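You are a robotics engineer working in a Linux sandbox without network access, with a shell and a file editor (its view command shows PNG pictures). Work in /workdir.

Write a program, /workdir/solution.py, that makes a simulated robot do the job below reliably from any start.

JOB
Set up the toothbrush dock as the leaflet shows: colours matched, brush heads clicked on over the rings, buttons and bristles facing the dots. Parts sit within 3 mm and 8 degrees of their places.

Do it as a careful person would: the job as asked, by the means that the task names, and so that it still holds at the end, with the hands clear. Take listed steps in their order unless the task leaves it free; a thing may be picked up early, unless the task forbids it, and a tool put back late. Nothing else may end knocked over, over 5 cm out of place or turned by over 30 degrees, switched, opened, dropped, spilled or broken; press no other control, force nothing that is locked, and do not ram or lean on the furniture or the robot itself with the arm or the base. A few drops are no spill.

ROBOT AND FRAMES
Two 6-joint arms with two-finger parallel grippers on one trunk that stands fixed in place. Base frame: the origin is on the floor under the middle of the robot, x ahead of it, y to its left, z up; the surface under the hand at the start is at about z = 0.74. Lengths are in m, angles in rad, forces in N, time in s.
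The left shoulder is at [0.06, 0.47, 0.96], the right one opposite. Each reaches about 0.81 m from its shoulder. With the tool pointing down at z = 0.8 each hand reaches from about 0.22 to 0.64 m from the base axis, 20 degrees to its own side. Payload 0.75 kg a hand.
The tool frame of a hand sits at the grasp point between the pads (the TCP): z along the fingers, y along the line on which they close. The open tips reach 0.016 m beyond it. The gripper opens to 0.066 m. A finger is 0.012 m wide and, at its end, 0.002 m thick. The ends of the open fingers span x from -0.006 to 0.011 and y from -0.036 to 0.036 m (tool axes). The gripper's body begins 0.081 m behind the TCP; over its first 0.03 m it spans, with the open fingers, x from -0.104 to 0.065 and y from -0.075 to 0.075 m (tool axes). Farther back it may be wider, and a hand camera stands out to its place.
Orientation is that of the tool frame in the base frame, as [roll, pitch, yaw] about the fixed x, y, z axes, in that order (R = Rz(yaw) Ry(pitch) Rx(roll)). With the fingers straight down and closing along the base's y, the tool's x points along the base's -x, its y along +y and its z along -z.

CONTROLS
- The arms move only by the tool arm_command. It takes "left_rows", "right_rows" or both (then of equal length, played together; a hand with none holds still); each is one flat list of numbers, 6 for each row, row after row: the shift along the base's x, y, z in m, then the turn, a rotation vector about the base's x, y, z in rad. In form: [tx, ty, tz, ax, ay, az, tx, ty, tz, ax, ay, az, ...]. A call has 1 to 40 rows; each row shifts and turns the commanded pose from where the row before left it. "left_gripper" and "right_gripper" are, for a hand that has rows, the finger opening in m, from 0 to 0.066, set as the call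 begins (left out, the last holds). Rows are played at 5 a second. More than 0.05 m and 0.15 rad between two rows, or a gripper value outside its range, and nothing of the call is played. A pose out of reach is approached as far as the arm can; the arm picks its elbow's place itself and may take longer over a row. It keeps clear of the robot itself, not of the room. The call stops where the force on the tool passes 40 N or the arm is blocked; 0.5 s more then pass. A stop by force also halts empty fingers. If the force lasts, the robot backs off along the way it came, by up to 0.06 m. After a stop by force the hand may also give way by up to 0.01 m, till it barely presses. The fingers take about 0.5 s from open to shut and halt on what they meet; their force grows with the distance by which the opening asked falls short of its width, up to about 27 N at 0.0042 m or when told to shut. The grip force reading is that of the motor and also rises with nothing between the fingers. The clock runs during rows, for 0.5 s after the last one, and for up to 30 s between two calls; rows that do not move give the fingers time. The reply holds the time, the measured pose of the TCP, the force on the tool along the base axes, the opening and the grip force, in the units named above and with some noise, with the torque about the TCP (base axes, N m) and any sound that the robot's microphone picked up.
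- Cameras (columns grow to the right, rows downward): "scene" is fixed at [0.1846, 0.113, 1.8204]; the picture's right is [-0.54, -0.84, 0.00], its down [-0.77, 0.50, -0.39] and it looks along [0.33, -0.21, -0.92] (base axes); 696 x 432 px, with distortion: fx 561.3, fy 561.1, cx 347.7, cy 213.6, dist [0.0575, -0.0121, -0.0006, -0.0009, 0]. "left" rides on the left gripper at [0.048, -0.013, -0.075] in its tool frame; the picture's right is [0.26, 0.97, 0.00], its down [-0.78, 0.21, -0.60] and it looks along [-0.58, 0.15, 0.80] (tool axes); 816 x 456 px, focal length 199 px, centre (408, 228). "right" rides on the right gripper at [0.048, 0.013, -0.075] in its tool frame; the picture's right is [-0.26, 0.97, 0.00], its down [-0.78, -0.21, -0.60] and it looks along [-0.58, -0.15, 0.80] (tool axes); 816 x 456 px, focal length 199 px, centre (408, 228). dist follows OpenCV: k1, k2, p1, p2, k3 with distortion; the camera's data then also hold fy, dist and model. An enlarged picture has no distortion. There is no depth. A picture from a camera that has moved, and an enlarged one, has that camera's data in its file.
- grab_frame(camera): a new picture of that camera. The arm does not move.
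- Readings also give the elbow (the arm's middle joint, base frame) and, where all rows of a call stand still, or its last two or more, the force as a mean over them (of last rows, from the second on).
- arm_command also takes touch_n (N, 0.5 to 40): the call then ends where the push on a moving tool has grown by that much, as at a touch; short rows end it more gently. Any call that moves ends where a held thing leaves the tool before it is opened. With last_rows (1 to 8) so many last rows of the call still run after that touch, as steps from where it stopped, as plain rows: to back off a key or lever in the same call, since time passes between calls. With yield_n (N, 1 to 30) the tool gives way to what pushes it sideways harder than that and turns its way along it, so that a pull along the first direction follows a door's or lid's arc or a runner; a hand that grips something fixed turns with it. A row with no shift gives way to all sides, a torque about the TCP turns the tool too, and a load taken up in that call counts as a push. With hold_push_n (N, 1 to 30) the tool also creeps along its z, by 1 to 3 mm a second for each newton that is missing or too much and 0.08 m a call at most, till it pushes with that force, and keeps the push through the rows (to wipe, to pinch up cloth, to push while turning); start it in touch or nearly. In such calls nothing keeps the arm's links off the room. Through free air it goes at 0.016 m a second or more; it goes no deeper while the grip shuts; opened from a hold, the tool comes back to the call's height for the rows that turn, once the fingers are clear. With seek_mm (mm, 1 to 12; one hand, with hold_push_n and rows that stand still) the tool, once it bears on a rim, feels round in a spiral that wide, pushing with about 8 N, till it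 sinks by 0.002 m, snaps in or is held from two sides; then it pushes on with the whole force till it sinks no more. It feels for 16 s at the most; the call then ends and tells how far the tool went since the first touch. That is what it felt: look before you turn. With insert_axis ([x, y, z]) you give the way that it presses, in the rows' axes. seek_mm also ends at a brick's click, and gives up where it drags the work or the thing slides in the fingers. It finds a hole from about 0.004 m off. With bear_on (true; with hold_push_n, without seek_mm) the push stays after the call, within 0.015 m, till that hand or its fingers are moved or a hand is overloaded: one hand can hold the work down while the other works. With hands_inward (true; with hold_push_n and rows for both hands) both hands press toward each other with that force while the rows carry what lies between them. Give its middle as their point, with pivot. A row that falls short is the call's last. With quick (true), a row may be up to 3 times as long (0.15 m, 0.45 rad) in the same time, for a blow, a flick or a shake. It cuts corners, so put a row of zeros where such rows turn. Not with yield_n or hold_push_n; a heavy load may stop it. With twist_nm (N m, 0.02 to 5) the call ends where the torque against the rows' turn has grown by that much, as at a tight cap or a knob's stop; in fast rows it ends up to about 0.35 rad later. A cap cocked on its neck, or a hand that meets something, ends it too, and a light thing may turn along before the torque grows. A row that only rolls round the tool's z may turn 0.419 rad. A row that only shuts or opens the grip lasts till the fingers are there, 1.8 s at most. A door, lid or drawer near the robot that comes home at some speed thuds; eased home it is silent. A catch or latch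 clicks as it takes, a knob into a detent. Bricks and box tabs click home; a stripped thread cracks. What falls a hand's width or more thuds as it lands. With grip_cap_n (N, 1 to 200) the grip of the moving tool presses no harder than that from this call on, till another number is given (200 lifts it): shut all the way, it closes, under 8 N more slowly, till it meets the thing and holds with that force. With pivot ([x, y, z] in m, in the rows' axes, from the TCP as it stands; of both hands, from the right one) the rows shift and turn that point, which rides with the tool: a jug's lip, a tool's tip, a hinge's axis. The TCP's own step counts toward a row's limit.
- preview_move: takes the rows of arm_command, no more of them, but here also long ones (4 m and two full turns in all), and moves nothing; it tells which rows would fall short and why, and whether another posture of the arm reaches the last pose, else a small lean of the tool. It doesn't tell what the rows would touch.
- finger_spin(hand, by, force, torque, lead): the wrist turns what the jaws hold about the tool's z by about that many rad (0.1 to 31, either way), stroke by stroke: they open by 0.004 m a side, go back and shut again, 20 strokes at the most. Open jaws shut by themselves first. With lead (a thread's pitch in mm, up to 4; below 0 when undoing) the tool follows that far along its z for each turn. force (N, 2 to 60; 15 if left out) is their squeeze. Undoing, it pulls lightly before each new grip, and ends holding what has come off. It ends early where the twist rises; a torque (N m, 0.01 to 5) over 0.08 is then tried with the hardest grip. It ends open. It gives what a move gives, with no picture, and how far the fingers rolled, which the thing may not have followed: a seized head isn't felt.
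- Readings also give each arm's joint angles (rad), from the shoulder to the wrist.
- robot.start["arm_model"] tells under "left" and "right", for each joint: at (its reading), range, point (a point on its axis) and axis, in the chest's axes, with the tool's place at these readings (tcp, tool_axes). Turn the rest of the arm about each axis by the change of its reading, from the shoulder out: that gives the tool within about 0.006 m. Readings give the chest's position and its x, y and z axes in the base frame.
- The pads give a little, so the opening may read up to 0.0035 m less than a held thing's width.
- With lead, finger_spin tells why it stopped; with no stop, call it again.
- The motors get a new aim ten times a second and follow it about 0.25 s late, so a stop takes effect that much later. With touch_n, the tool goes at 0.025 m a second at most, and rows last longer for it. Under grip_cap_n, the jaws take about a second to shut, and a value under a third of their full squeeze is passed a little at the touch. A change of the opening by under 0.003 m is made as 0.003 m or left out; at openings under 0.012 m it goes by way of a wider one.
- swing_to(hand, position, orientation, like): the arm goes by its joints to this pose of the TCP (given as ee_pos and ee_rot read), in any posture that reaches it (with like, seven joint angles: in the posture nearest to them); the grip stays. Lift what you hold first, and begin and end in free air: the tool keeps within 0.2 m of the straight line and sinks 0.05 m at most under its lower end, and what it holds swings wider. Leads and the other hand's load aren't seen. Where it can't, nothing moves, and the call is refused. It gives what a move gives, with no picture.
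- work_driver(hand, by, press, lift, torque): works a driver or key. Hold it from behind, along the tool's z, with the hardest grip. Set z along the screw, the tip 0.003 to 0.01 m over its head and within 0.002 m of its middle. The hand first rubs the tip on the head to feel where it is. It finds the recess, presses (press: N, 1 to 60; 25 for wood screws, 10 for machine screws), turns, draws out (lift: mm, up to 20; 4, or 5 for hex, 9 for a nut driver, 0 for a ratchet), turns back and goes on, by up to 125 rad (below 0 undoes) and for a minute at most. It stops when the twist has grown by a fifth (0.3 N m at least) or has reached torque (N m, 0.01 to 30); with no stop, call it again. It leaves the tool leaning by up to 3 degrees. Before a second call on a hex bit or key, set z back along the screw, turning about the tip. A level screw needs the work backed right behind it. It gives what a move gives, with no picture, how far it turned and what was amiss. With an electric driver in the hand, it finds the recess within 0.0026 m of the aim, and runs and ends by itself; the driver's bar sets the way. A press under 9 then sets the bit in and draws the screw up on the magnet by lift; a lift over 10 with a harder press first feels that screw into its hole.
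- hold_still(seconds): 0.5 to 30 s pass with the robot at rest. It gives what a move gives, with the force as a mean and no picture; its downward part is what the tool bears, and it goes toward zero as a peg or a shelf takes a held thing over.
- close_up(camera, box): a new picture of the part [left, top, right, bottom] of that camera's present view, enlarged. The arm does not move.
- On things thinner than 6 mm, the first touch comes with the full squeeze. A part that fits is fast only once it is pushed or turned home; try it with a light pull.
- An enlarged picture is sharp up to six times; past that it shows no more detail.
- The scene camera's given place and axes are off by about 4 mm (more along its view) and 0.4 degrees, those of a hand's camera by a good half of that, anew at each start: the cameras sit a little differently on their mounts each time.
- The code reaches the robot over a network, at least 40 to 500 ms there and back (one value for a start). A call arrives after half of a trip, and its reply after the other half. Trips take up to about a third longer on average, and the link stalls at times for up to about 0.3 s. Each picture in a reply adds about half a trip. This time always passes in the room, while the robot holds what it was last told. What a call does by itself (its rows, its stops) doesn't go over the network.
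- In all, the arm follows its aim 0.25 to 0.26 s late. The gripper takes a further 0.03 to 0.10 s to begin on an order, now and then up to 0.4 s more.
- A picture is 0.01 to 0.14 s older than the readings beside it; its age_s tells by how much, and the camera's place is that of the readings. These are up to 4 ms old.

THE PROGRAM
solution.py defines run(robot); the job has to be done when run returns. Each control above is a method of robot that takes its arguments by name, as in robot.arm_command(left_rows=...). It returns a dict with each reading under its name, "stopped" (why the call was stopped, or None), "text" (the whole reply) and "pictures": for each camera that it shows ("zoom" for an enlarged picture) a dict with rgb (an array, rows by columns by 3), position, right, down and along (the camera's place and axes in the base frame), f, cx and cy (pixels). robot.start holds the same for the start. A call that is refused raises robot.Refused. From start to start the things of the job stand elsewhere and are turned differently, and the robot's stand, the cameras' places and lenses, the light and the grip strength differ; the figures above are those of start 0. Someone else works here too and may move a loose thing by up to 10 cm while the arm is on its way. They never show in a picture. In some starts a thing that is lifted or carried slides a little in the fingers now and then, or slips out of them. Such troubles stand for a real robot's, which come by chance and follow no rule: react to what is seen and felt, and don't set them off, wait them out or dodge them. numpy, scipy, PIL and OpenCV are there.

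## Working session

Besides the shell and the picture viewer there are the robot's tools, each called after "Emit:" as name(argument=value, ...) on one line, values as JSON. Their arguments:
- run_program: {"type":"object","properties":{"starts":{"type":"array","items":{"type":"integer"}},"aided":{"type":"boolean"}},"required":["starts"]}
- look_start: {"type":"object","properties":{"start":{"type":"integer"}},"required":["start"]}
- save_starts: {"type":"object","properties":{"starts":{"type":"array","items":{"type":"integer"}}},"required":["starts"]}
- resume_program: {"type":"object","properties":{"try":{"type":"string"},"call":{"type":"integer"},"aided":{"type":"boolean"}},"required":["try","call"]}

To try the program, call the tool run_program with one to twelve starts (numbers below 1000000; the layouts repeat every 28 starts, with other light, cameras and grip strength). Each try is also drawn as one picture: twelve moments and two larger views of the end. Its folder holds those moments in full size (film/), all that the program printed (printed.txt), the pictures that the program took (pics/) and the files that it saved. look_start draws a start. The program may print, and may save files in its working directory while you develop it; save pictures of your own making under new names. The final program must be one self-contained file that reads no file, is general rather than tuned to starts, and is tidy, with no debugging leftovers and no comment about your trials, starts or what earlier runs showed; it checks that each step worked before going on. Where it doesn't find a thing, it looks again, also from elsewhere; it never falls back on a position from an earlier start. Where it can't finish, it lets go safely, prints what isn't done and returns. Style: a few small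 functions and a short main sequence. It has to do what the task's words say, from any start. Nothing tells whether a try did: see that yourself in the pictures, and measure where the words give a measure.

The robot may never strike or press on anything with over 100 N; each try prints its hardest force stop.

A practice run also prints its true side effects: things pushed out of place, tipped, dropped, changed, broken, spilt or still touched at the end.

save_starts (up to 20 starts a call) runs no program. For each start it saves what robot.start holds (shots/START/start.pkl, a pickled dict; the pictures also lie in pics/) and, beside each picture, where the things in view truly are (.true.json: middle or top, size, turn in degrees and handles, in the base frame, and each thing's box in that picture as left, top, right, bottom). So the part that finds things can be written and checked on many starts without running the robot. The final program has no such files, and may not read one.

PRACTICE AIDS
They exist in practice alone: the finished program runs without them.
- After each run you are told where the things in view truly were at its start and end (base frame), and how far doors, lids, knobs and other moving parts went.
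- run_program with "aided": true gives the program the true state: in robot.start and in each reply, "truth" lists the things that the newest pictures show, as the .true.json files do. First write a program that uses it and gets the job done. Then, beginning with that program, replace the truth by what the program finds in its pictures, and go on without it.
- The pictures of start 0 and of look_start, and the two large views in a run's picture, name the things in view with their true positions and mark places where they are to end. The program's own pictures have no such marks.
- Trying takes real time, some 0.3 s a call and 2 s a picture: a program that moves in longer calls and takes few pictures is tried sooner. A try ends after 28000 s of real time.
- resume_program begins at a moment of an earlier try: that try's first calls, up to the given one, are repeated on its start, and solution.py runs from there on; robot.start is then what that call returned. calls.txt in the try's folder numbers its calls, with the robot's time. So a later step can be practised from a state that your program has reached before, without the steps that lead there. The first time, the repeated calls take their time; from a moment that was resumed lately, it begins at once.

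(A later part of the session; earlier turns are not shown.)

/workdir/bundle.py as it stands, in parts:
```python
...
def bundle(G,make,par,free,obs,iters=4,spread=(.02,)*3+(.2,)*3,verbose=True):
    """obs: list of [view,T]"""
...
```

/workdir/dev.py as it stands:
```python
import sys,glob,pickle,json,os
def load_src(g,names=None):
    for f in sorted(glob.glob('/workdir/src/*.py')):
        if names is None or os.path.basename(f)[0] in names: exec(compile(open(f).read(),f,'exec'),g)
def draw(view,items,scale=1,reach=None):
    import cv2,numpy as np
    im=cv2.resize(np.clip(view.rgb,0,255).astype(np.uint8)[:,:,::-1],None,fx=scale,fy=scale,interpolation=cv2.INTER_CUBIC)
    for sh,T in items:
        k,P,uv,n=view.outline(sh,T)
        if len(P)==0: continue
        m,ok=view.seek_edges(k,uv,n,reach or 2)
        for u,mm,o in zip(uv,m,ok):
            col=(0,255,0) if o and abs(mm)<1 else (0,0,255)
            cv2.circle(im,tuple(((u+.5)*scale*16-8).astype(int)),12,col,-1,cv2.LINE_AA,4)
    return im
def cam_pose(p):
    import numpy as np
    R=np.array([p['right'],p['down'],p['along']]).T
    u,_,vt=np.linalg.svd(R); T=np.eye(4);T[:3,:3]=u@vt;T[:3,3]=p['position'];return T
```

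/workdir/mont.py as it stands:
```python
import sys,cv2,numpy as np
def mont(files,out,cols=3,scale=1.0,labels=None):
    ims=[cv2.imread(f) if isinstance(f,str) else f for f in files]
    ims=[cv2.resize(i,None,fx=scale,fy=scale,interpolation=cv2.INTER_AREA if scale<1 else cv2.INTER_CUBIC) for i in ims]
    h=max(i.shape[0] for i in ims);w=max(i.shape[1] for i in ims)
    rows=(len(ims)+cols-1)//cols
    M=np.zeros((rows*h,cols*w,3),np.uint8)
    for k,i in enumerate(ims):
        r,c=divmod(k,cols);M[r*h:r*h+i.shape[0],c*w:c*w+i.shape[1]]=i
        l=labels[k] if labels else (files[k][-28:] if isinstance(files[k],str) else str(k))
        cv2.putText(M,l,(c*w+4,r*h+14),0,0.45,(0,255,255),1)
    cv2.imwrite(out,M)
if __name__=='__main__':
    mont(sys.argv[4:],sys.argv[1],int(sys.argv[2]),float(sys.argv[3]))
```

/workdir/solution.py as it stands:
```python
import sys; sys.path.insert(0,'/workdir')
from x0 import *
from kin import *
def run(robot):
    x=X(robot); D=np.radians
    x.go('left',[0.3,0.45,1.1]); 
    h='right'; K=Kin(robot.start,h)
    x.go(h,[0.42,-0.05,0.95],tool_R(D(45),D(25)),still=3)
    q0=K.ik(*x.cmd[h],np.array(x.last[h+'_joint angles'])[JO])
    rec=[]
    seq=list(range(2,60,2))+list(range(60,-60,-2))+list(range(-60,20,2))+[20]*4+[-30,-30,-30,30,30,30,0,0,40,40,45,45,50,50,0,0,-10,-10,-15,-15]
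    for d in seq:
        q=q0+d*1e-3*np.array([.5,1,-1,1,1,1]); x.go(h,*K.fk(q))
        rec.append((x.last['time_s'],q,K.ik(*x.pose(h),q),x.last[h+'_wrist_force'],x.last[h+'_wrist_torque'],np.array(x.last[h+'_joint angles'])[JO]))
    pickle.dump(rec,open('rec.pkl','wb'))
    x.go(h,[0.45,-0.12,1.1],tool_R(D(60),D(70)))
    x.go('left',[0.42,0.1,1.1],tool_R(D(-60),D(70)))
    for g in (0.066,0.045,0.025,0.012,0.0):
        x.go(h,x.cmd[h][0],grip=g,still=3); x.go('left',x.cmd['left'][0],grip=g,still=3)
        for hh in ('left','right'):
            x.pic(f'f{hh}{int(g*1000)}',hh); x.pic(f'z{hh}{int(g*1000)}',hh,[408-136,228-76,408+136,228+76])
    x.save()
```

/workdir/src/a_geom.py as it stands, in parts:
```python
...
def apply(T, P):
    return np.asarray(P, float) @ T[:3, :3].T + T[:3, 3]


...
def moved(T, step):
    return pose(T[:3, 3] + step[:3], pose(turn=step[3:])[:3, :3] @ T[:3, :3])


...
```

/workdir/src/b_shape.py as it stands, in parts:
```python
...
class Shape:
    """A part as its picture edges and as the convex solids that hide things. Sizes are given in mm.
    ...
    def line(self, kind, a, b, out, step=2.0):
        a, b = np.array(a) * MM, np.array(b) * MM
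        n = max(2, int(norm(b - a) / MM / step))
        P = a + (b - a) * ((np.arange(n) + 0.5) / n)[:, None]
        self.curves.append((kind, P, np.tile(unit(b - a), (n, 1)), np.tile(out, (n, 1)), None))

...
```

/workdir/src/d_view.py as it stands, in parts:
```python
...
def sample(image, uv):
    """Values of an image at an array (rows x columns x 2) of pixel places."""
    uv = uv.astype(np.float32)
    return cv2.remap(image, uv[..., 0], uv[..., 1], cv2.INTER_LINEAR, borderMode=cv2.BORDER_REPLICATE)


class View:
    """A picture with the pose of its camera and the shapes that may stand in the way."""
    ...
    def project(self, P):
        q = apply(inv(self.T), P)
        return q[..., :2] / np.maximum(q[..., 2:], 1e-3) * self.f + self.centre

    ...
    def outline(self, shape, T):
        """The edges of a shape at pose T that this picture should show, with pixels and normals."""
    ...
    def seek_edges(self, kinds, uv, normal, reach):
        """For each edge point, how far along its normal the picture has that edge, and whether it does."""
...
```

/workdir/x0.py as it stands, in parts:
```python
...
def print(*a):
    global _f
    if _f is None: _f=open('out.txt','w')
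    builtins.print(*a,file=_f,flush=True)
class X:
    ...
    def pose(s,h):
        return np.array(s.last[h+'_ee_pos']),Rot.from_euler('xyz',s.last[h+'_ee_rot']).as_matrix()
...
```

View /workdir/v/a.png

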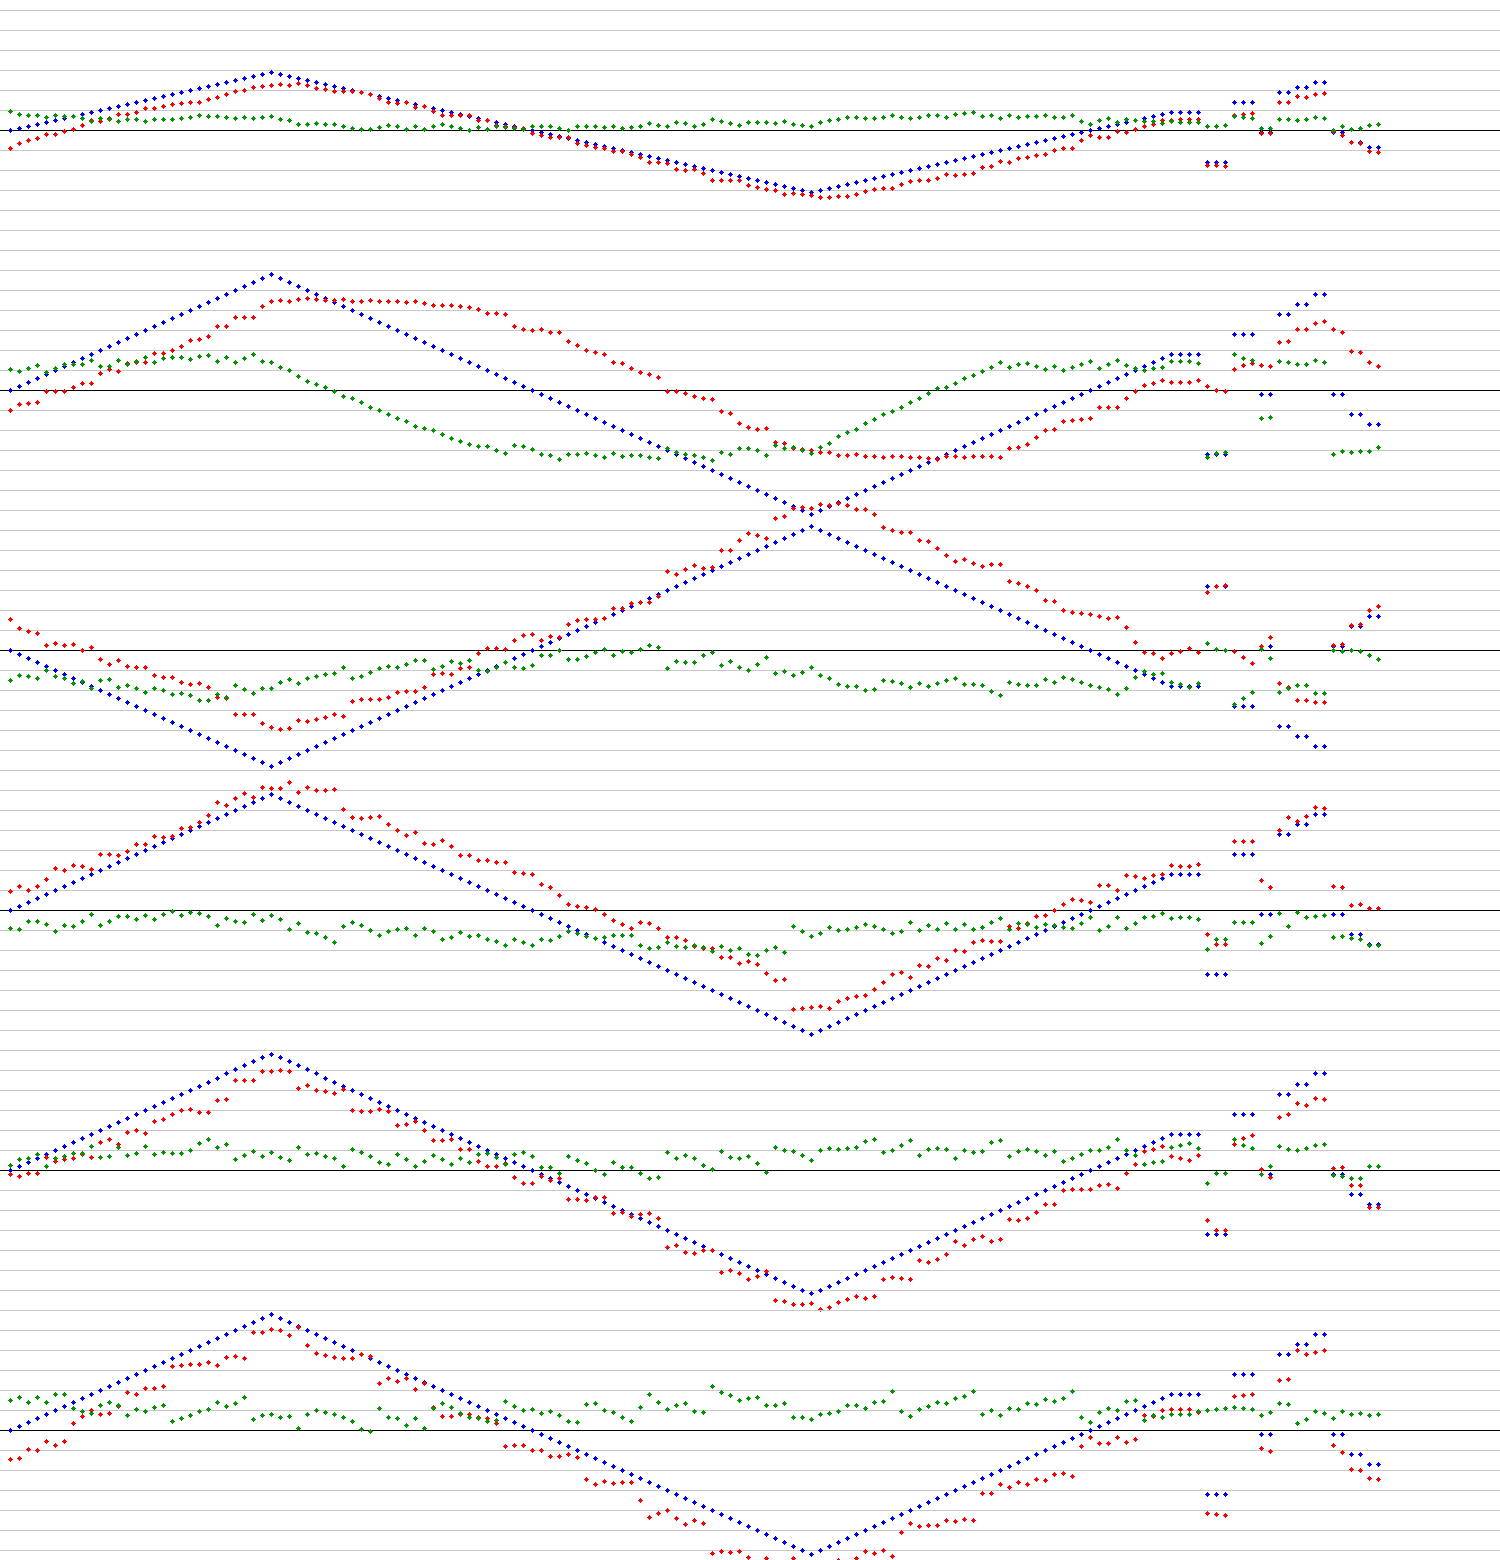

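View /workdir/v/b.png

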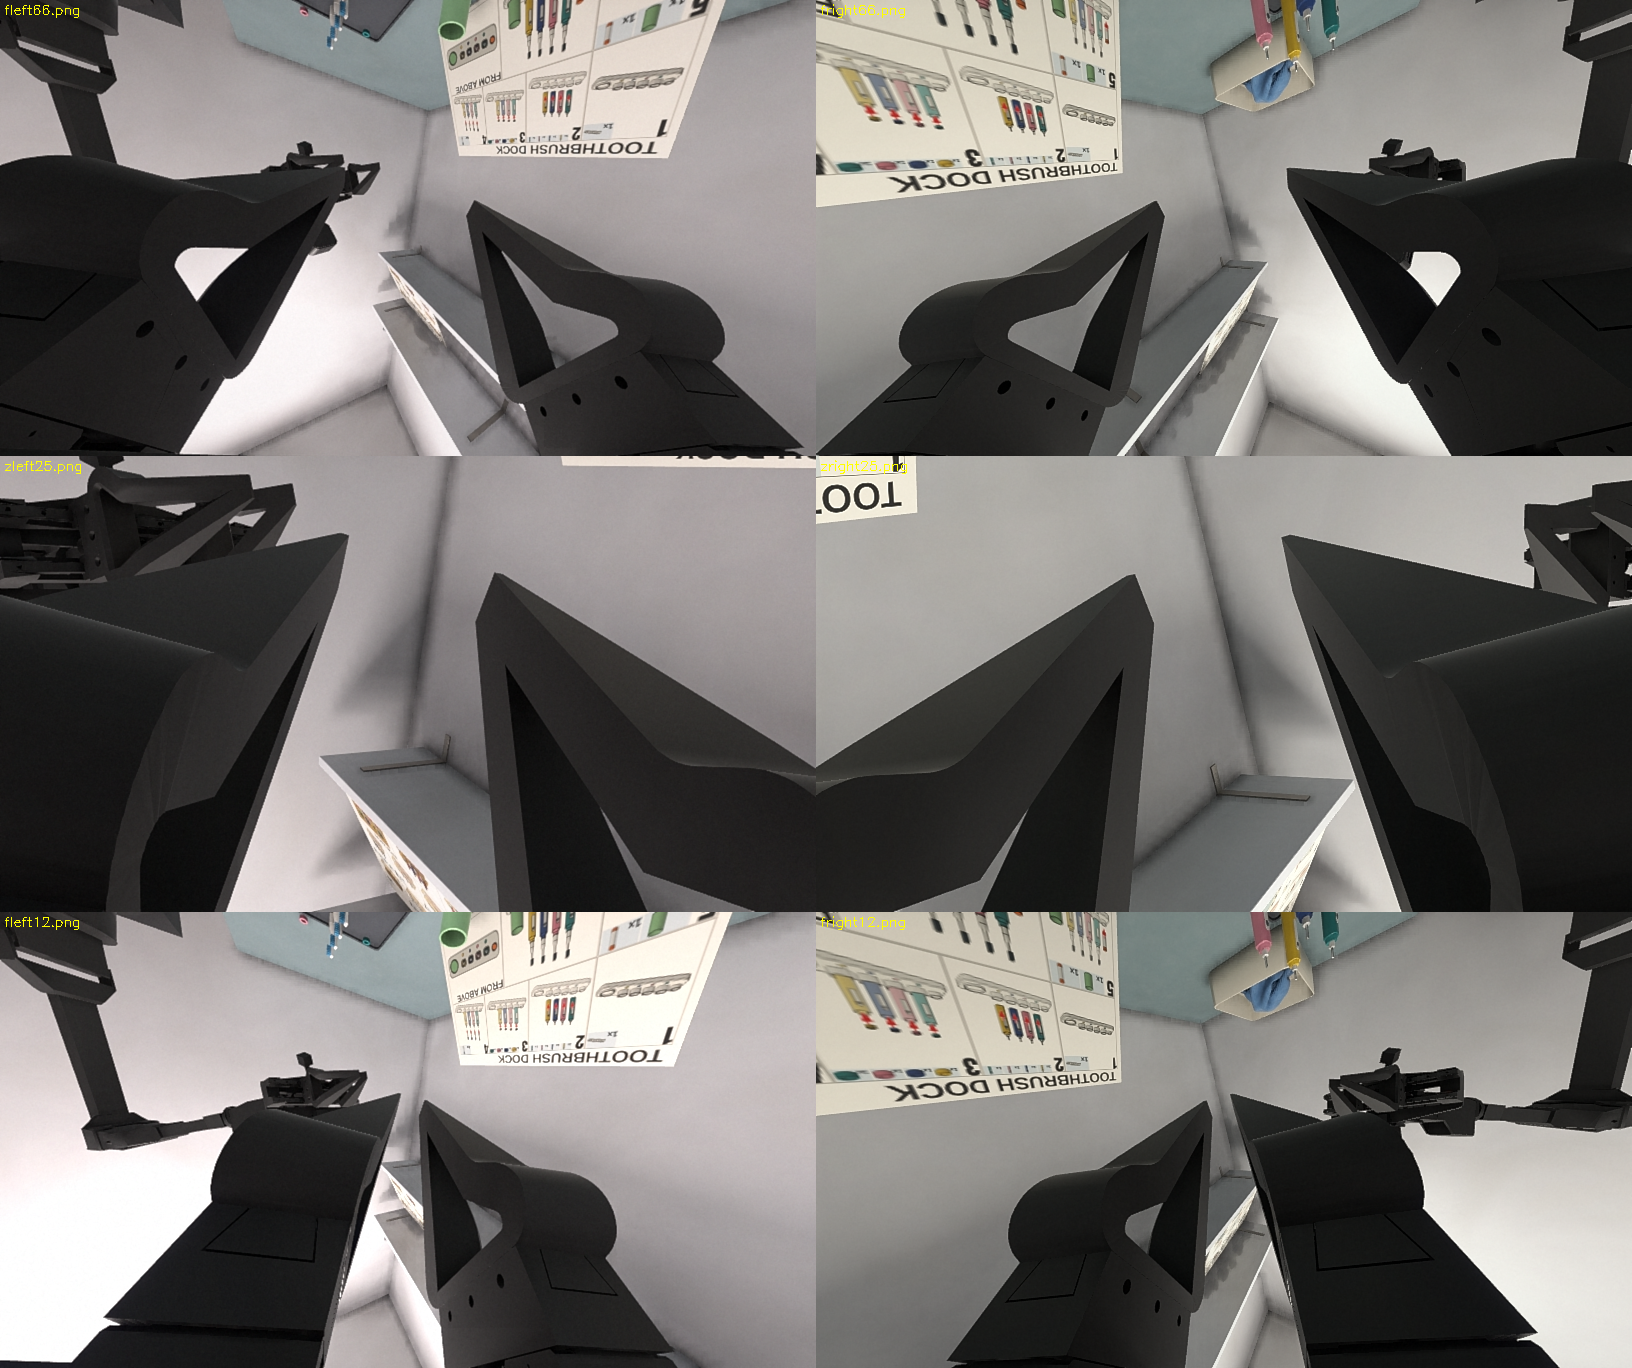

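```bash
cd /workdir
cat > t_f.py <<'E'
from dev import *
load_src(globals(),'abd')
np.set_printoptions(precision=1,suppress=True,linewidth=170)
log=pickle.load(open('runs/008_start27/log.pkl','rb'))
P={l[1]:l for l in log if l[0]=='pic'}
def tv(l):
    r=l[4];h=l[2]
    Tt=pose(r[h+'_ee_pos'],Rotation.from_euler('xyz',r[h+'_ee_rot']).as_matrix())
    return View(l[3],inv(Tt)@cam_pose(l[3])),r[h+'_grip_width']
out=[]
for n in ('fright66','fright45','zright45','fleft66','zleft45','fright0'):
    v,w=tv(P[n]); s=-1 if 'right' in n else 1
    print(n,w,v.T[:3,3]*1e3)
    Z,X=np.meshgrid(np.arange(-70,30,1/8),np.arange(35,-35,-1/8))
    Q=np.stack([X,np.full(X.shape,s*w*500),Z],-1)*MM
    im=np.clip(sample(v.rgb,v.project(Q))**.6*10,0,255).astype(np.uint8)
    im[:,::80]=(0,0,255); im[40::80]=(0,0,255); im[280]=(0,255,0); im[:,560]=(0,255,0)
    out.append(im)
from mont import mont
mont(out[:4],'v/a.png',2)
E
python3 t_f.py
```

```text
fright66 0.066 [ 47.3  12.4 -74.2]
fright45 0.045 [ 47.4  12.7 -74.2]
zright45 0.045 [ 47.3  12.7 -74.2]
fleft66 0.066 [ 47.9 -13.5 -75.3]
zleft45 0.045 [ 47.9 -13.2 -75.1]
fright0 0.0 [ 47.4  12.2 -74.3]
```

View /workdir/v/a.png

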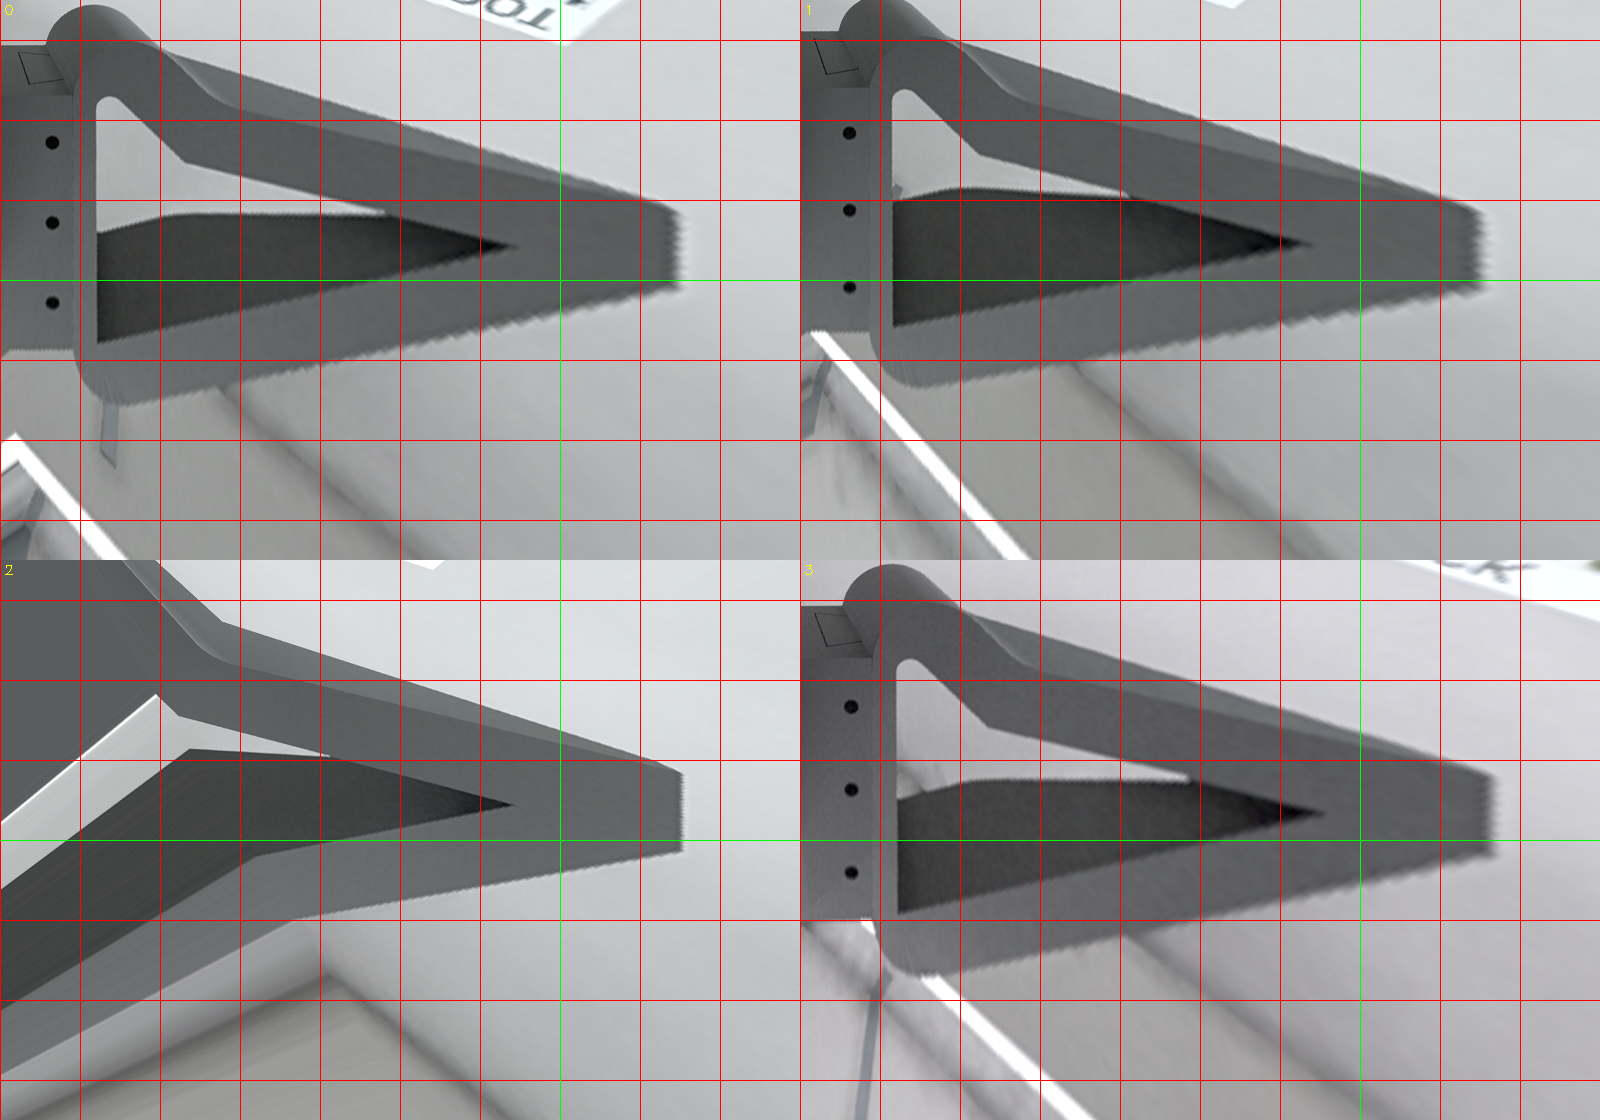

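```bash
cd /workdir; cat > t_f2.py <<'E'
from dev import *
from bundle import bundle
load_src(globals(),'abd')
from mont import mont
np.set_printoptions(precision=1,suppress=True,linewidth=170)
TINTS={}
def tv(p,r,h):
    Tt=pose(r[h+'_ee_pos'],Rotation.from_euler('xyz',r[h+'_ee_rot']).as_matrix())
    return View(p,inv(Tt)@cam_pose(p))
par=dict(tz=15.5,a0=-1.5,ay0=0,a1=-13,ay1=1,b0=8.5,c0=9,cy0=1.5,c1=20,cy1=14,d1=21,dy1=1)
def maker(w,h):
  def make(p):
    s=Shape()
    for sg in (-1,1):
        y=lambda d:sg*(w*500+d)
        near=(sg==1)==(h=='right')
        if not near or w>0.04:
            s.line('dark',(p['a0'],y(p['ay0']),p['tz']),(p['a1'],y(p['ay1']),-45),(-1,0,0))
            s.line('dark',(p['a0'],y(p['ay0']),p['tz']),(p['b0'],y(p['ay0']),p['tz']),(0,0,1),step=1)
        elif w<0.015:
            s.line('dark',(p['b0'],y(p['ay0']),p['tz']),(p['d1'],y(p['dy1']),-35),(0,-sg,0))
        s.line('dark',(p['c0'],y(p['cy0']),p['tz']),(p['c1'],y(p['cy1']),-30),(1,sg,0))
    return s
  return make
obs=[];M=[]
for st in range(28):
    d=pickle.load(open(f'shots/{st}/start.pkl','rb'))
    for h in ('left','right'):
        v=tv(d['pictures'][h],d,h); obs.append([v,np.eye(4),h]); M.append(v.T[:3,3]*1e3)
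print(np.array(M)[::2].mean(0),np.array(M)[::2].std(0),np.array(M)[1::2].mean(0),np.array(M)[1::2].std(0))
log=pickle.load(open('runs/008_start27/log.pkl','rb'))
P={l[1]:l for l in log if l[0]=='pic'}
# joint problem: groups of views share one mount
groups=[[(o[0],0.066,o[2])] for o in obs]
for h in ('left','right'):
    groups.append([(tv(P[f'{k}{h}{g}'][3],P[f'{k}{h}{g}'][4],h),P[f'{k}{h}{g}'][4][h+'_grip_width'],h) for g in (66,45,25,12) for k in 'fz'])
Ts=[np.eye(4) for g in groups]; free=list(par); sp=np.array([.0015]*3+[.004]*3)
for it,reach in enumerate((14,10,8,6,4,3,3,2,2)):
    H=np.eye(len(free))*1e-2; G=np.zeros(len(free)); keep=[]; res=[]
    for g,T in zip(groups,Ts):
        A=[];B=[];m=[];w=[]
        for v,wd,h in g:
            mk=maker(wd,h); k,Q,uv,n=v.outline(mk(par),T)
            r=reach*(2 if v.f[0]>300 else 1)
            mm,ok=v.seek_edges(k,uv,n,r); m.append(mm); w.append(ok/(1+(mm/max(.7,r/3))**2)**2)
            A.append(np.array([((v.project(apply(moved(T,d),Q))-uv)*n).sum(1)/1e-5 for d in np.eye(6)*1e-5]).T)
            bb=[]
            for kk in free:
                u2=v.outline(mk({**par,kk:par[kk]+1e-4}),T)[2]; bb.append(((u2-uv)*n).sum(1)/1e-4 if len(u2)==len(uv) else 0*mm)
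            B.append(np.array(bb).T)
        A,B,m,w=map(np.concatenate,(A,B,m,w))
        AA=(A.T*w)@A+np.diag(1/sp**2); AB=(A.T*w)@B; ga=(A.T*w)@m+gap(T,np.eye(4))/sp**2
        H+=(B.T*w)@B-AB.T@np.linalg.solve(AA,AB); G+=(B.T*w)@m-AB.T@np.linalg.solve(AA,ga); keep.append((AA,AB,ga)); res.append(np.median(np.abs(m)))
    d=np.linalg.solve(H,G)
    for k,x in zip(free,d): par[k]+=x
    Ts=[moved(T,np.linalg.solve(AA,ga-AB@d)) for T,(AA,AB,ga) in zip(Ts,keep)]
    print(it,np.median(res),res[-2:],np.abs(d).max())
print({k:round(float(v),2) for k,v in par.items()})
E=np.array([gap(np.eye(4),T) for T in Ts])*1e3; print(E.mean(0),E.std(0)); print(E[-4:])
mont([draw(v,[(maker(w,h)(par),Ts[-1])]) for v,w,h in groups[-1][0:8:1]],'v/a.png',2)
E
python3 t_f2.py
```

```text
[ 47.9 -12.7 -75. ] [0.4 0.4 0.2] [ 47.5  12.9 -75.2] [0.6 0.6 0.1]
0 3.225919809192419 [np.float64(2.399954605847597), np.float64(1.9363354593515396)] 12.999477401344471
1 0.36968683265149593 [np.float64(0.8764352798461914), np.float64(0.6882380247116089)] 15.680879206717838
2 0.09366346895694733 [np.float64(0.5876164361834526), np.float64(0.597097959369421)] 2.5213191021284116
3 0.08108244836330414 [np.float64(0.5916807353496552), np.float64(0.5709191039204597)] 3.3982956443014363
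4 0.0814735684543848 [np.float64(0.5666150003671646), np.float64(0.5462934523820877)] 1.1357307093740612
5 0.07914669066667557 [np.float64(0.5177007960155606), np.float64(0.5103605194017291)] 0.9423244757193234
6 0.07896632701158524 [np.float64(0.5082887932658195), np.float64(0.46262083388864994)] 0.9121030120349977
7 0.07950889319181442 [np.float64(0.46187605895102024), np.float64(0.46485279500484467)] 0.8457738525703982
8 0.08377794548869133 [np.float64(0.4817995987832546), np.float64(0.44133513793349266)] 1.015615631842214
{'tz': 13.19, 'a0': -2.1, 'ay0': -0.12, 'a1': -22.8, 'ay1': 5.56, 'b0': -6.1, 'c0': 8.53, 'cy0': 3.21, 'c1': 17.37, 'cy1': 21.59, 'd1': -13.91, 'dy1': -6.73}
[ 0.   0.2 -0.   0.2 -0.   0. ] [1.6 1.4 2.4 1.7 1.3 2.1]
[[ 0.6  0.5  0.5 -0.8  0.4  0.9]
 [-0.6  0.3 -0.4  0.2  0.8  1. ]
 [ 0.1 -0.3  0.5 -2.3 -1.9  2.5]
 [-0.4 -0.8  1.1 -1.5  0.7  1. ]]
```

View /workdir/v/a.png

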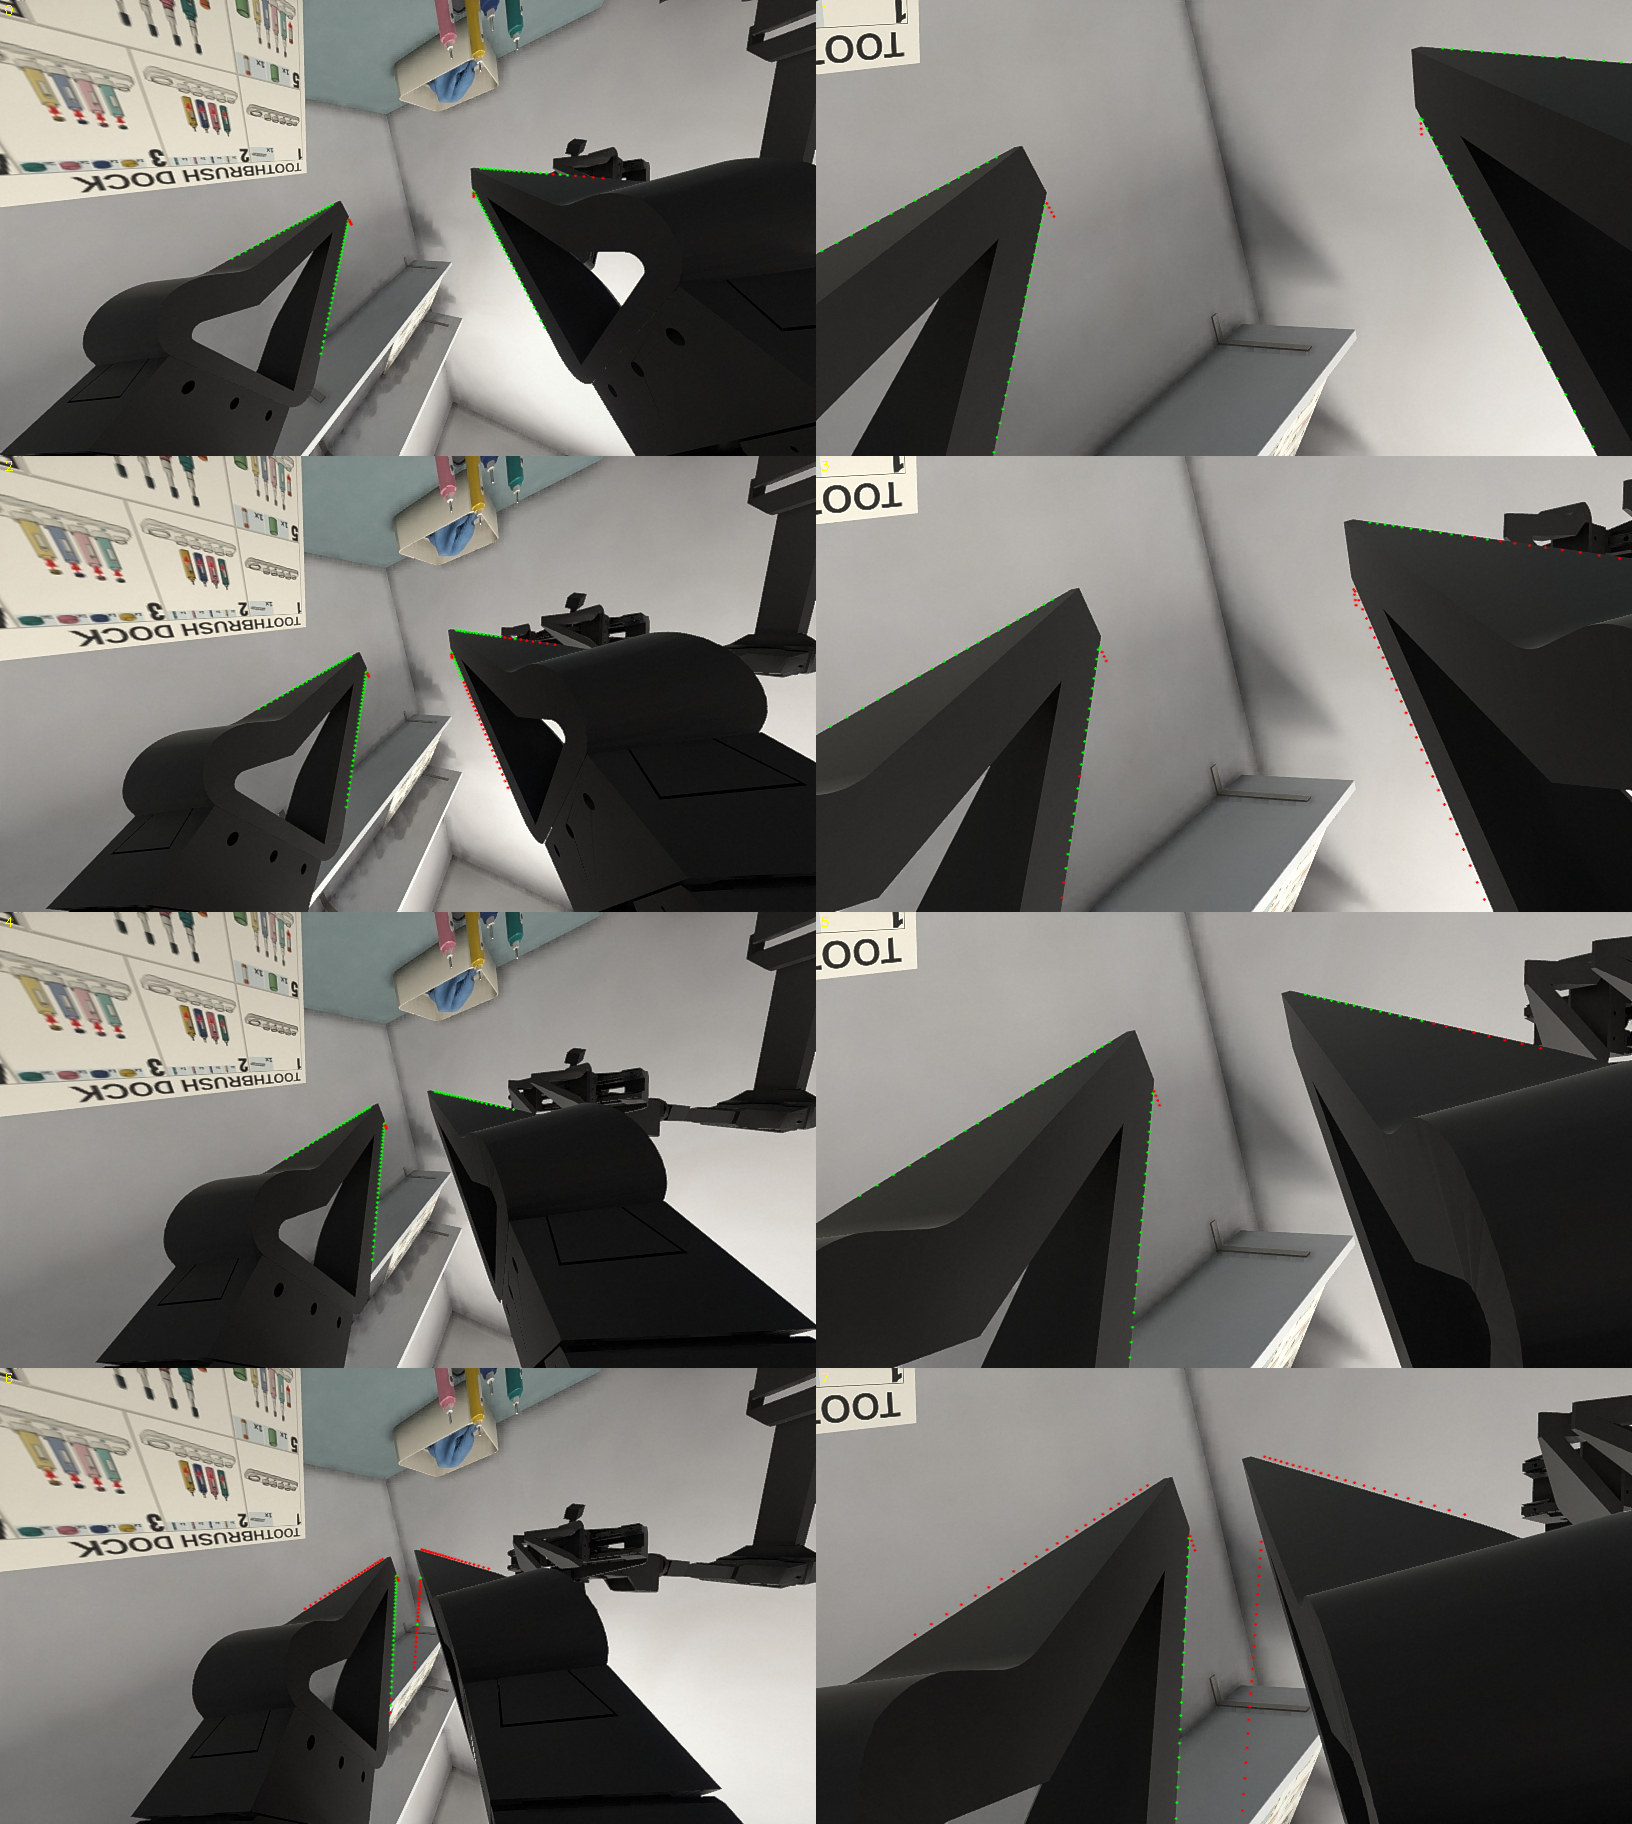

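```bash
cd /workdir && ls -la . src runs v | head -120
```

```text
.:
total 828
drwxr-xr-x  9 agent agent   4096 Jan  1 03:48 .
drwxr-xr-x 22 root  root    4096 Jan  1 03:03 ..
drwxr-xr-x  2 agent agent   4096 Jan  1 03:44 __pycache__
-rw-r--r--  1 agent agent   1572 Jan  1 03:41 bundle.py
-rw-r--r--  1 agent agent    921 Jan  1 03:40 dev.py
-rw-r--r--  1 agent agent 646572 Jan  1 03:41 dockobs.pkl
-rw-r--r--  1 agent agent  99357 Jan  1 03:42 errdata.pkl
-rw-r--r--  1 agent agent   1439 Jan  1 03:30 kin.py
-rw-r--r--  1 agent agent    780 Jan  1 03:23 mont.py
drwxr-xr-x  2 agent agent   4096 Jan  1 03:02 pics
drwxr-xr-x 11 agent agent   4096 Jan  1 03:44 runs
drwxr-xr-x 30 agent agent   4096 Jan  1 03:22 shots
-rw-r--r--  1 agent agent   1137 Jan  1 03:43 solution.py
drwxr-xr-x  2 agent agent   4096 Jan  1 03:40 src
drwxr-xr-x  3 agent agent   4096 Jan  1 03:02 start0
-rw-r--r--  1 agent agent   1277 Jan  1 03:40 t_col.py
-rw-r--r--  1 agent agent   2236 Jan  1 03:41 t_dock.py
-rw-r--r--  1 agent agent   1263 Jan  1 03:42 t_err.py
-rw-r--r--  1 agent agent   2120 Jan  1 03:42 t_err2.py
-rw-r--r--  1 agent agent    877 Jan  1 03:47 t_f.py
-rw-r--r--  1 agent agent   3161 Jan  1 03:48 t_f2.py
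-rw-r--r--  1 agent agent    253 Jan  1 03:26 truth.py
drwxr-xr-x  2 agent agent   4096 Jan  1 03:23 v
-rw-r--r--  1 agent agent   1561 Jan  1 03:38 vis0.py
-rw-r--r--  1 agent agent   2294 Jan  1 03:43 x0.py

runs:
total 44
drwxr-xr-x 11 agent agent 4096 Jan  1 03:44 .
drwxr-xr-x  9 agent agent 4096 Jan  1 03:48 ..
drwxr-xr-x  3 agent agent 4096 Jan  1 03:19 002_start1
drwxr-xr-x  4 agent agent 4096 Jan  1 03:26 004_start10
drwxr-xr-x  4 agent agent 4096 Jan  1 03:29 005_start10
drwxr-xr-x  4 agent agent 4096 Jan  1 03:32 006_start20
drwxr-xr-x  4 agent agent 4096 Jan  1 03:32 006_start27
drwxr-xr-x  4 agent agent 4096 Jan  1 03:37 007_start13
drwxr-xr-x  4 agent agent 4096 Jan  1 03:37 007_start27
drwxr-xr-x  4 agent agent 4096 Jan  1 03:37 007_start5
drwxr-xr-x  4 agent agent 4096 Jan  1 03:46 008_start27

src:
total 28
drwxr-xr-x 2 agent agent 4096 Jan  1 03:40 .
drwxr-xr-x 9 agent agent 4096 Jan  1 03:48 ..
-rw-r--r-- 1 agent agent 1452 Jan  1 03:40 a_geom.py
-rw-r--r-- 1 agent agent 4260 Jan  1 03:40 b_shape.py
-rw-r--r-- 1 agent agent 7284 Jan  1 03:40 d_view.py

v:
total 10368
drwxr-xr-x 2 agent agent    4096 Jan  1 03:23 .
drwxr-xr-x 9 agent agent    4096 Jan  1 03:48 ..
-rw-r--r-- 1 agent agent 3471517 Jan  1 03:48 a.png
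-rw-r--r-- 1 agent agent 2745589 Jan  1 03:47 b.png
-rw-r--r-- 1 agent agent 4386317 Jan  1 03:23 c.png
```

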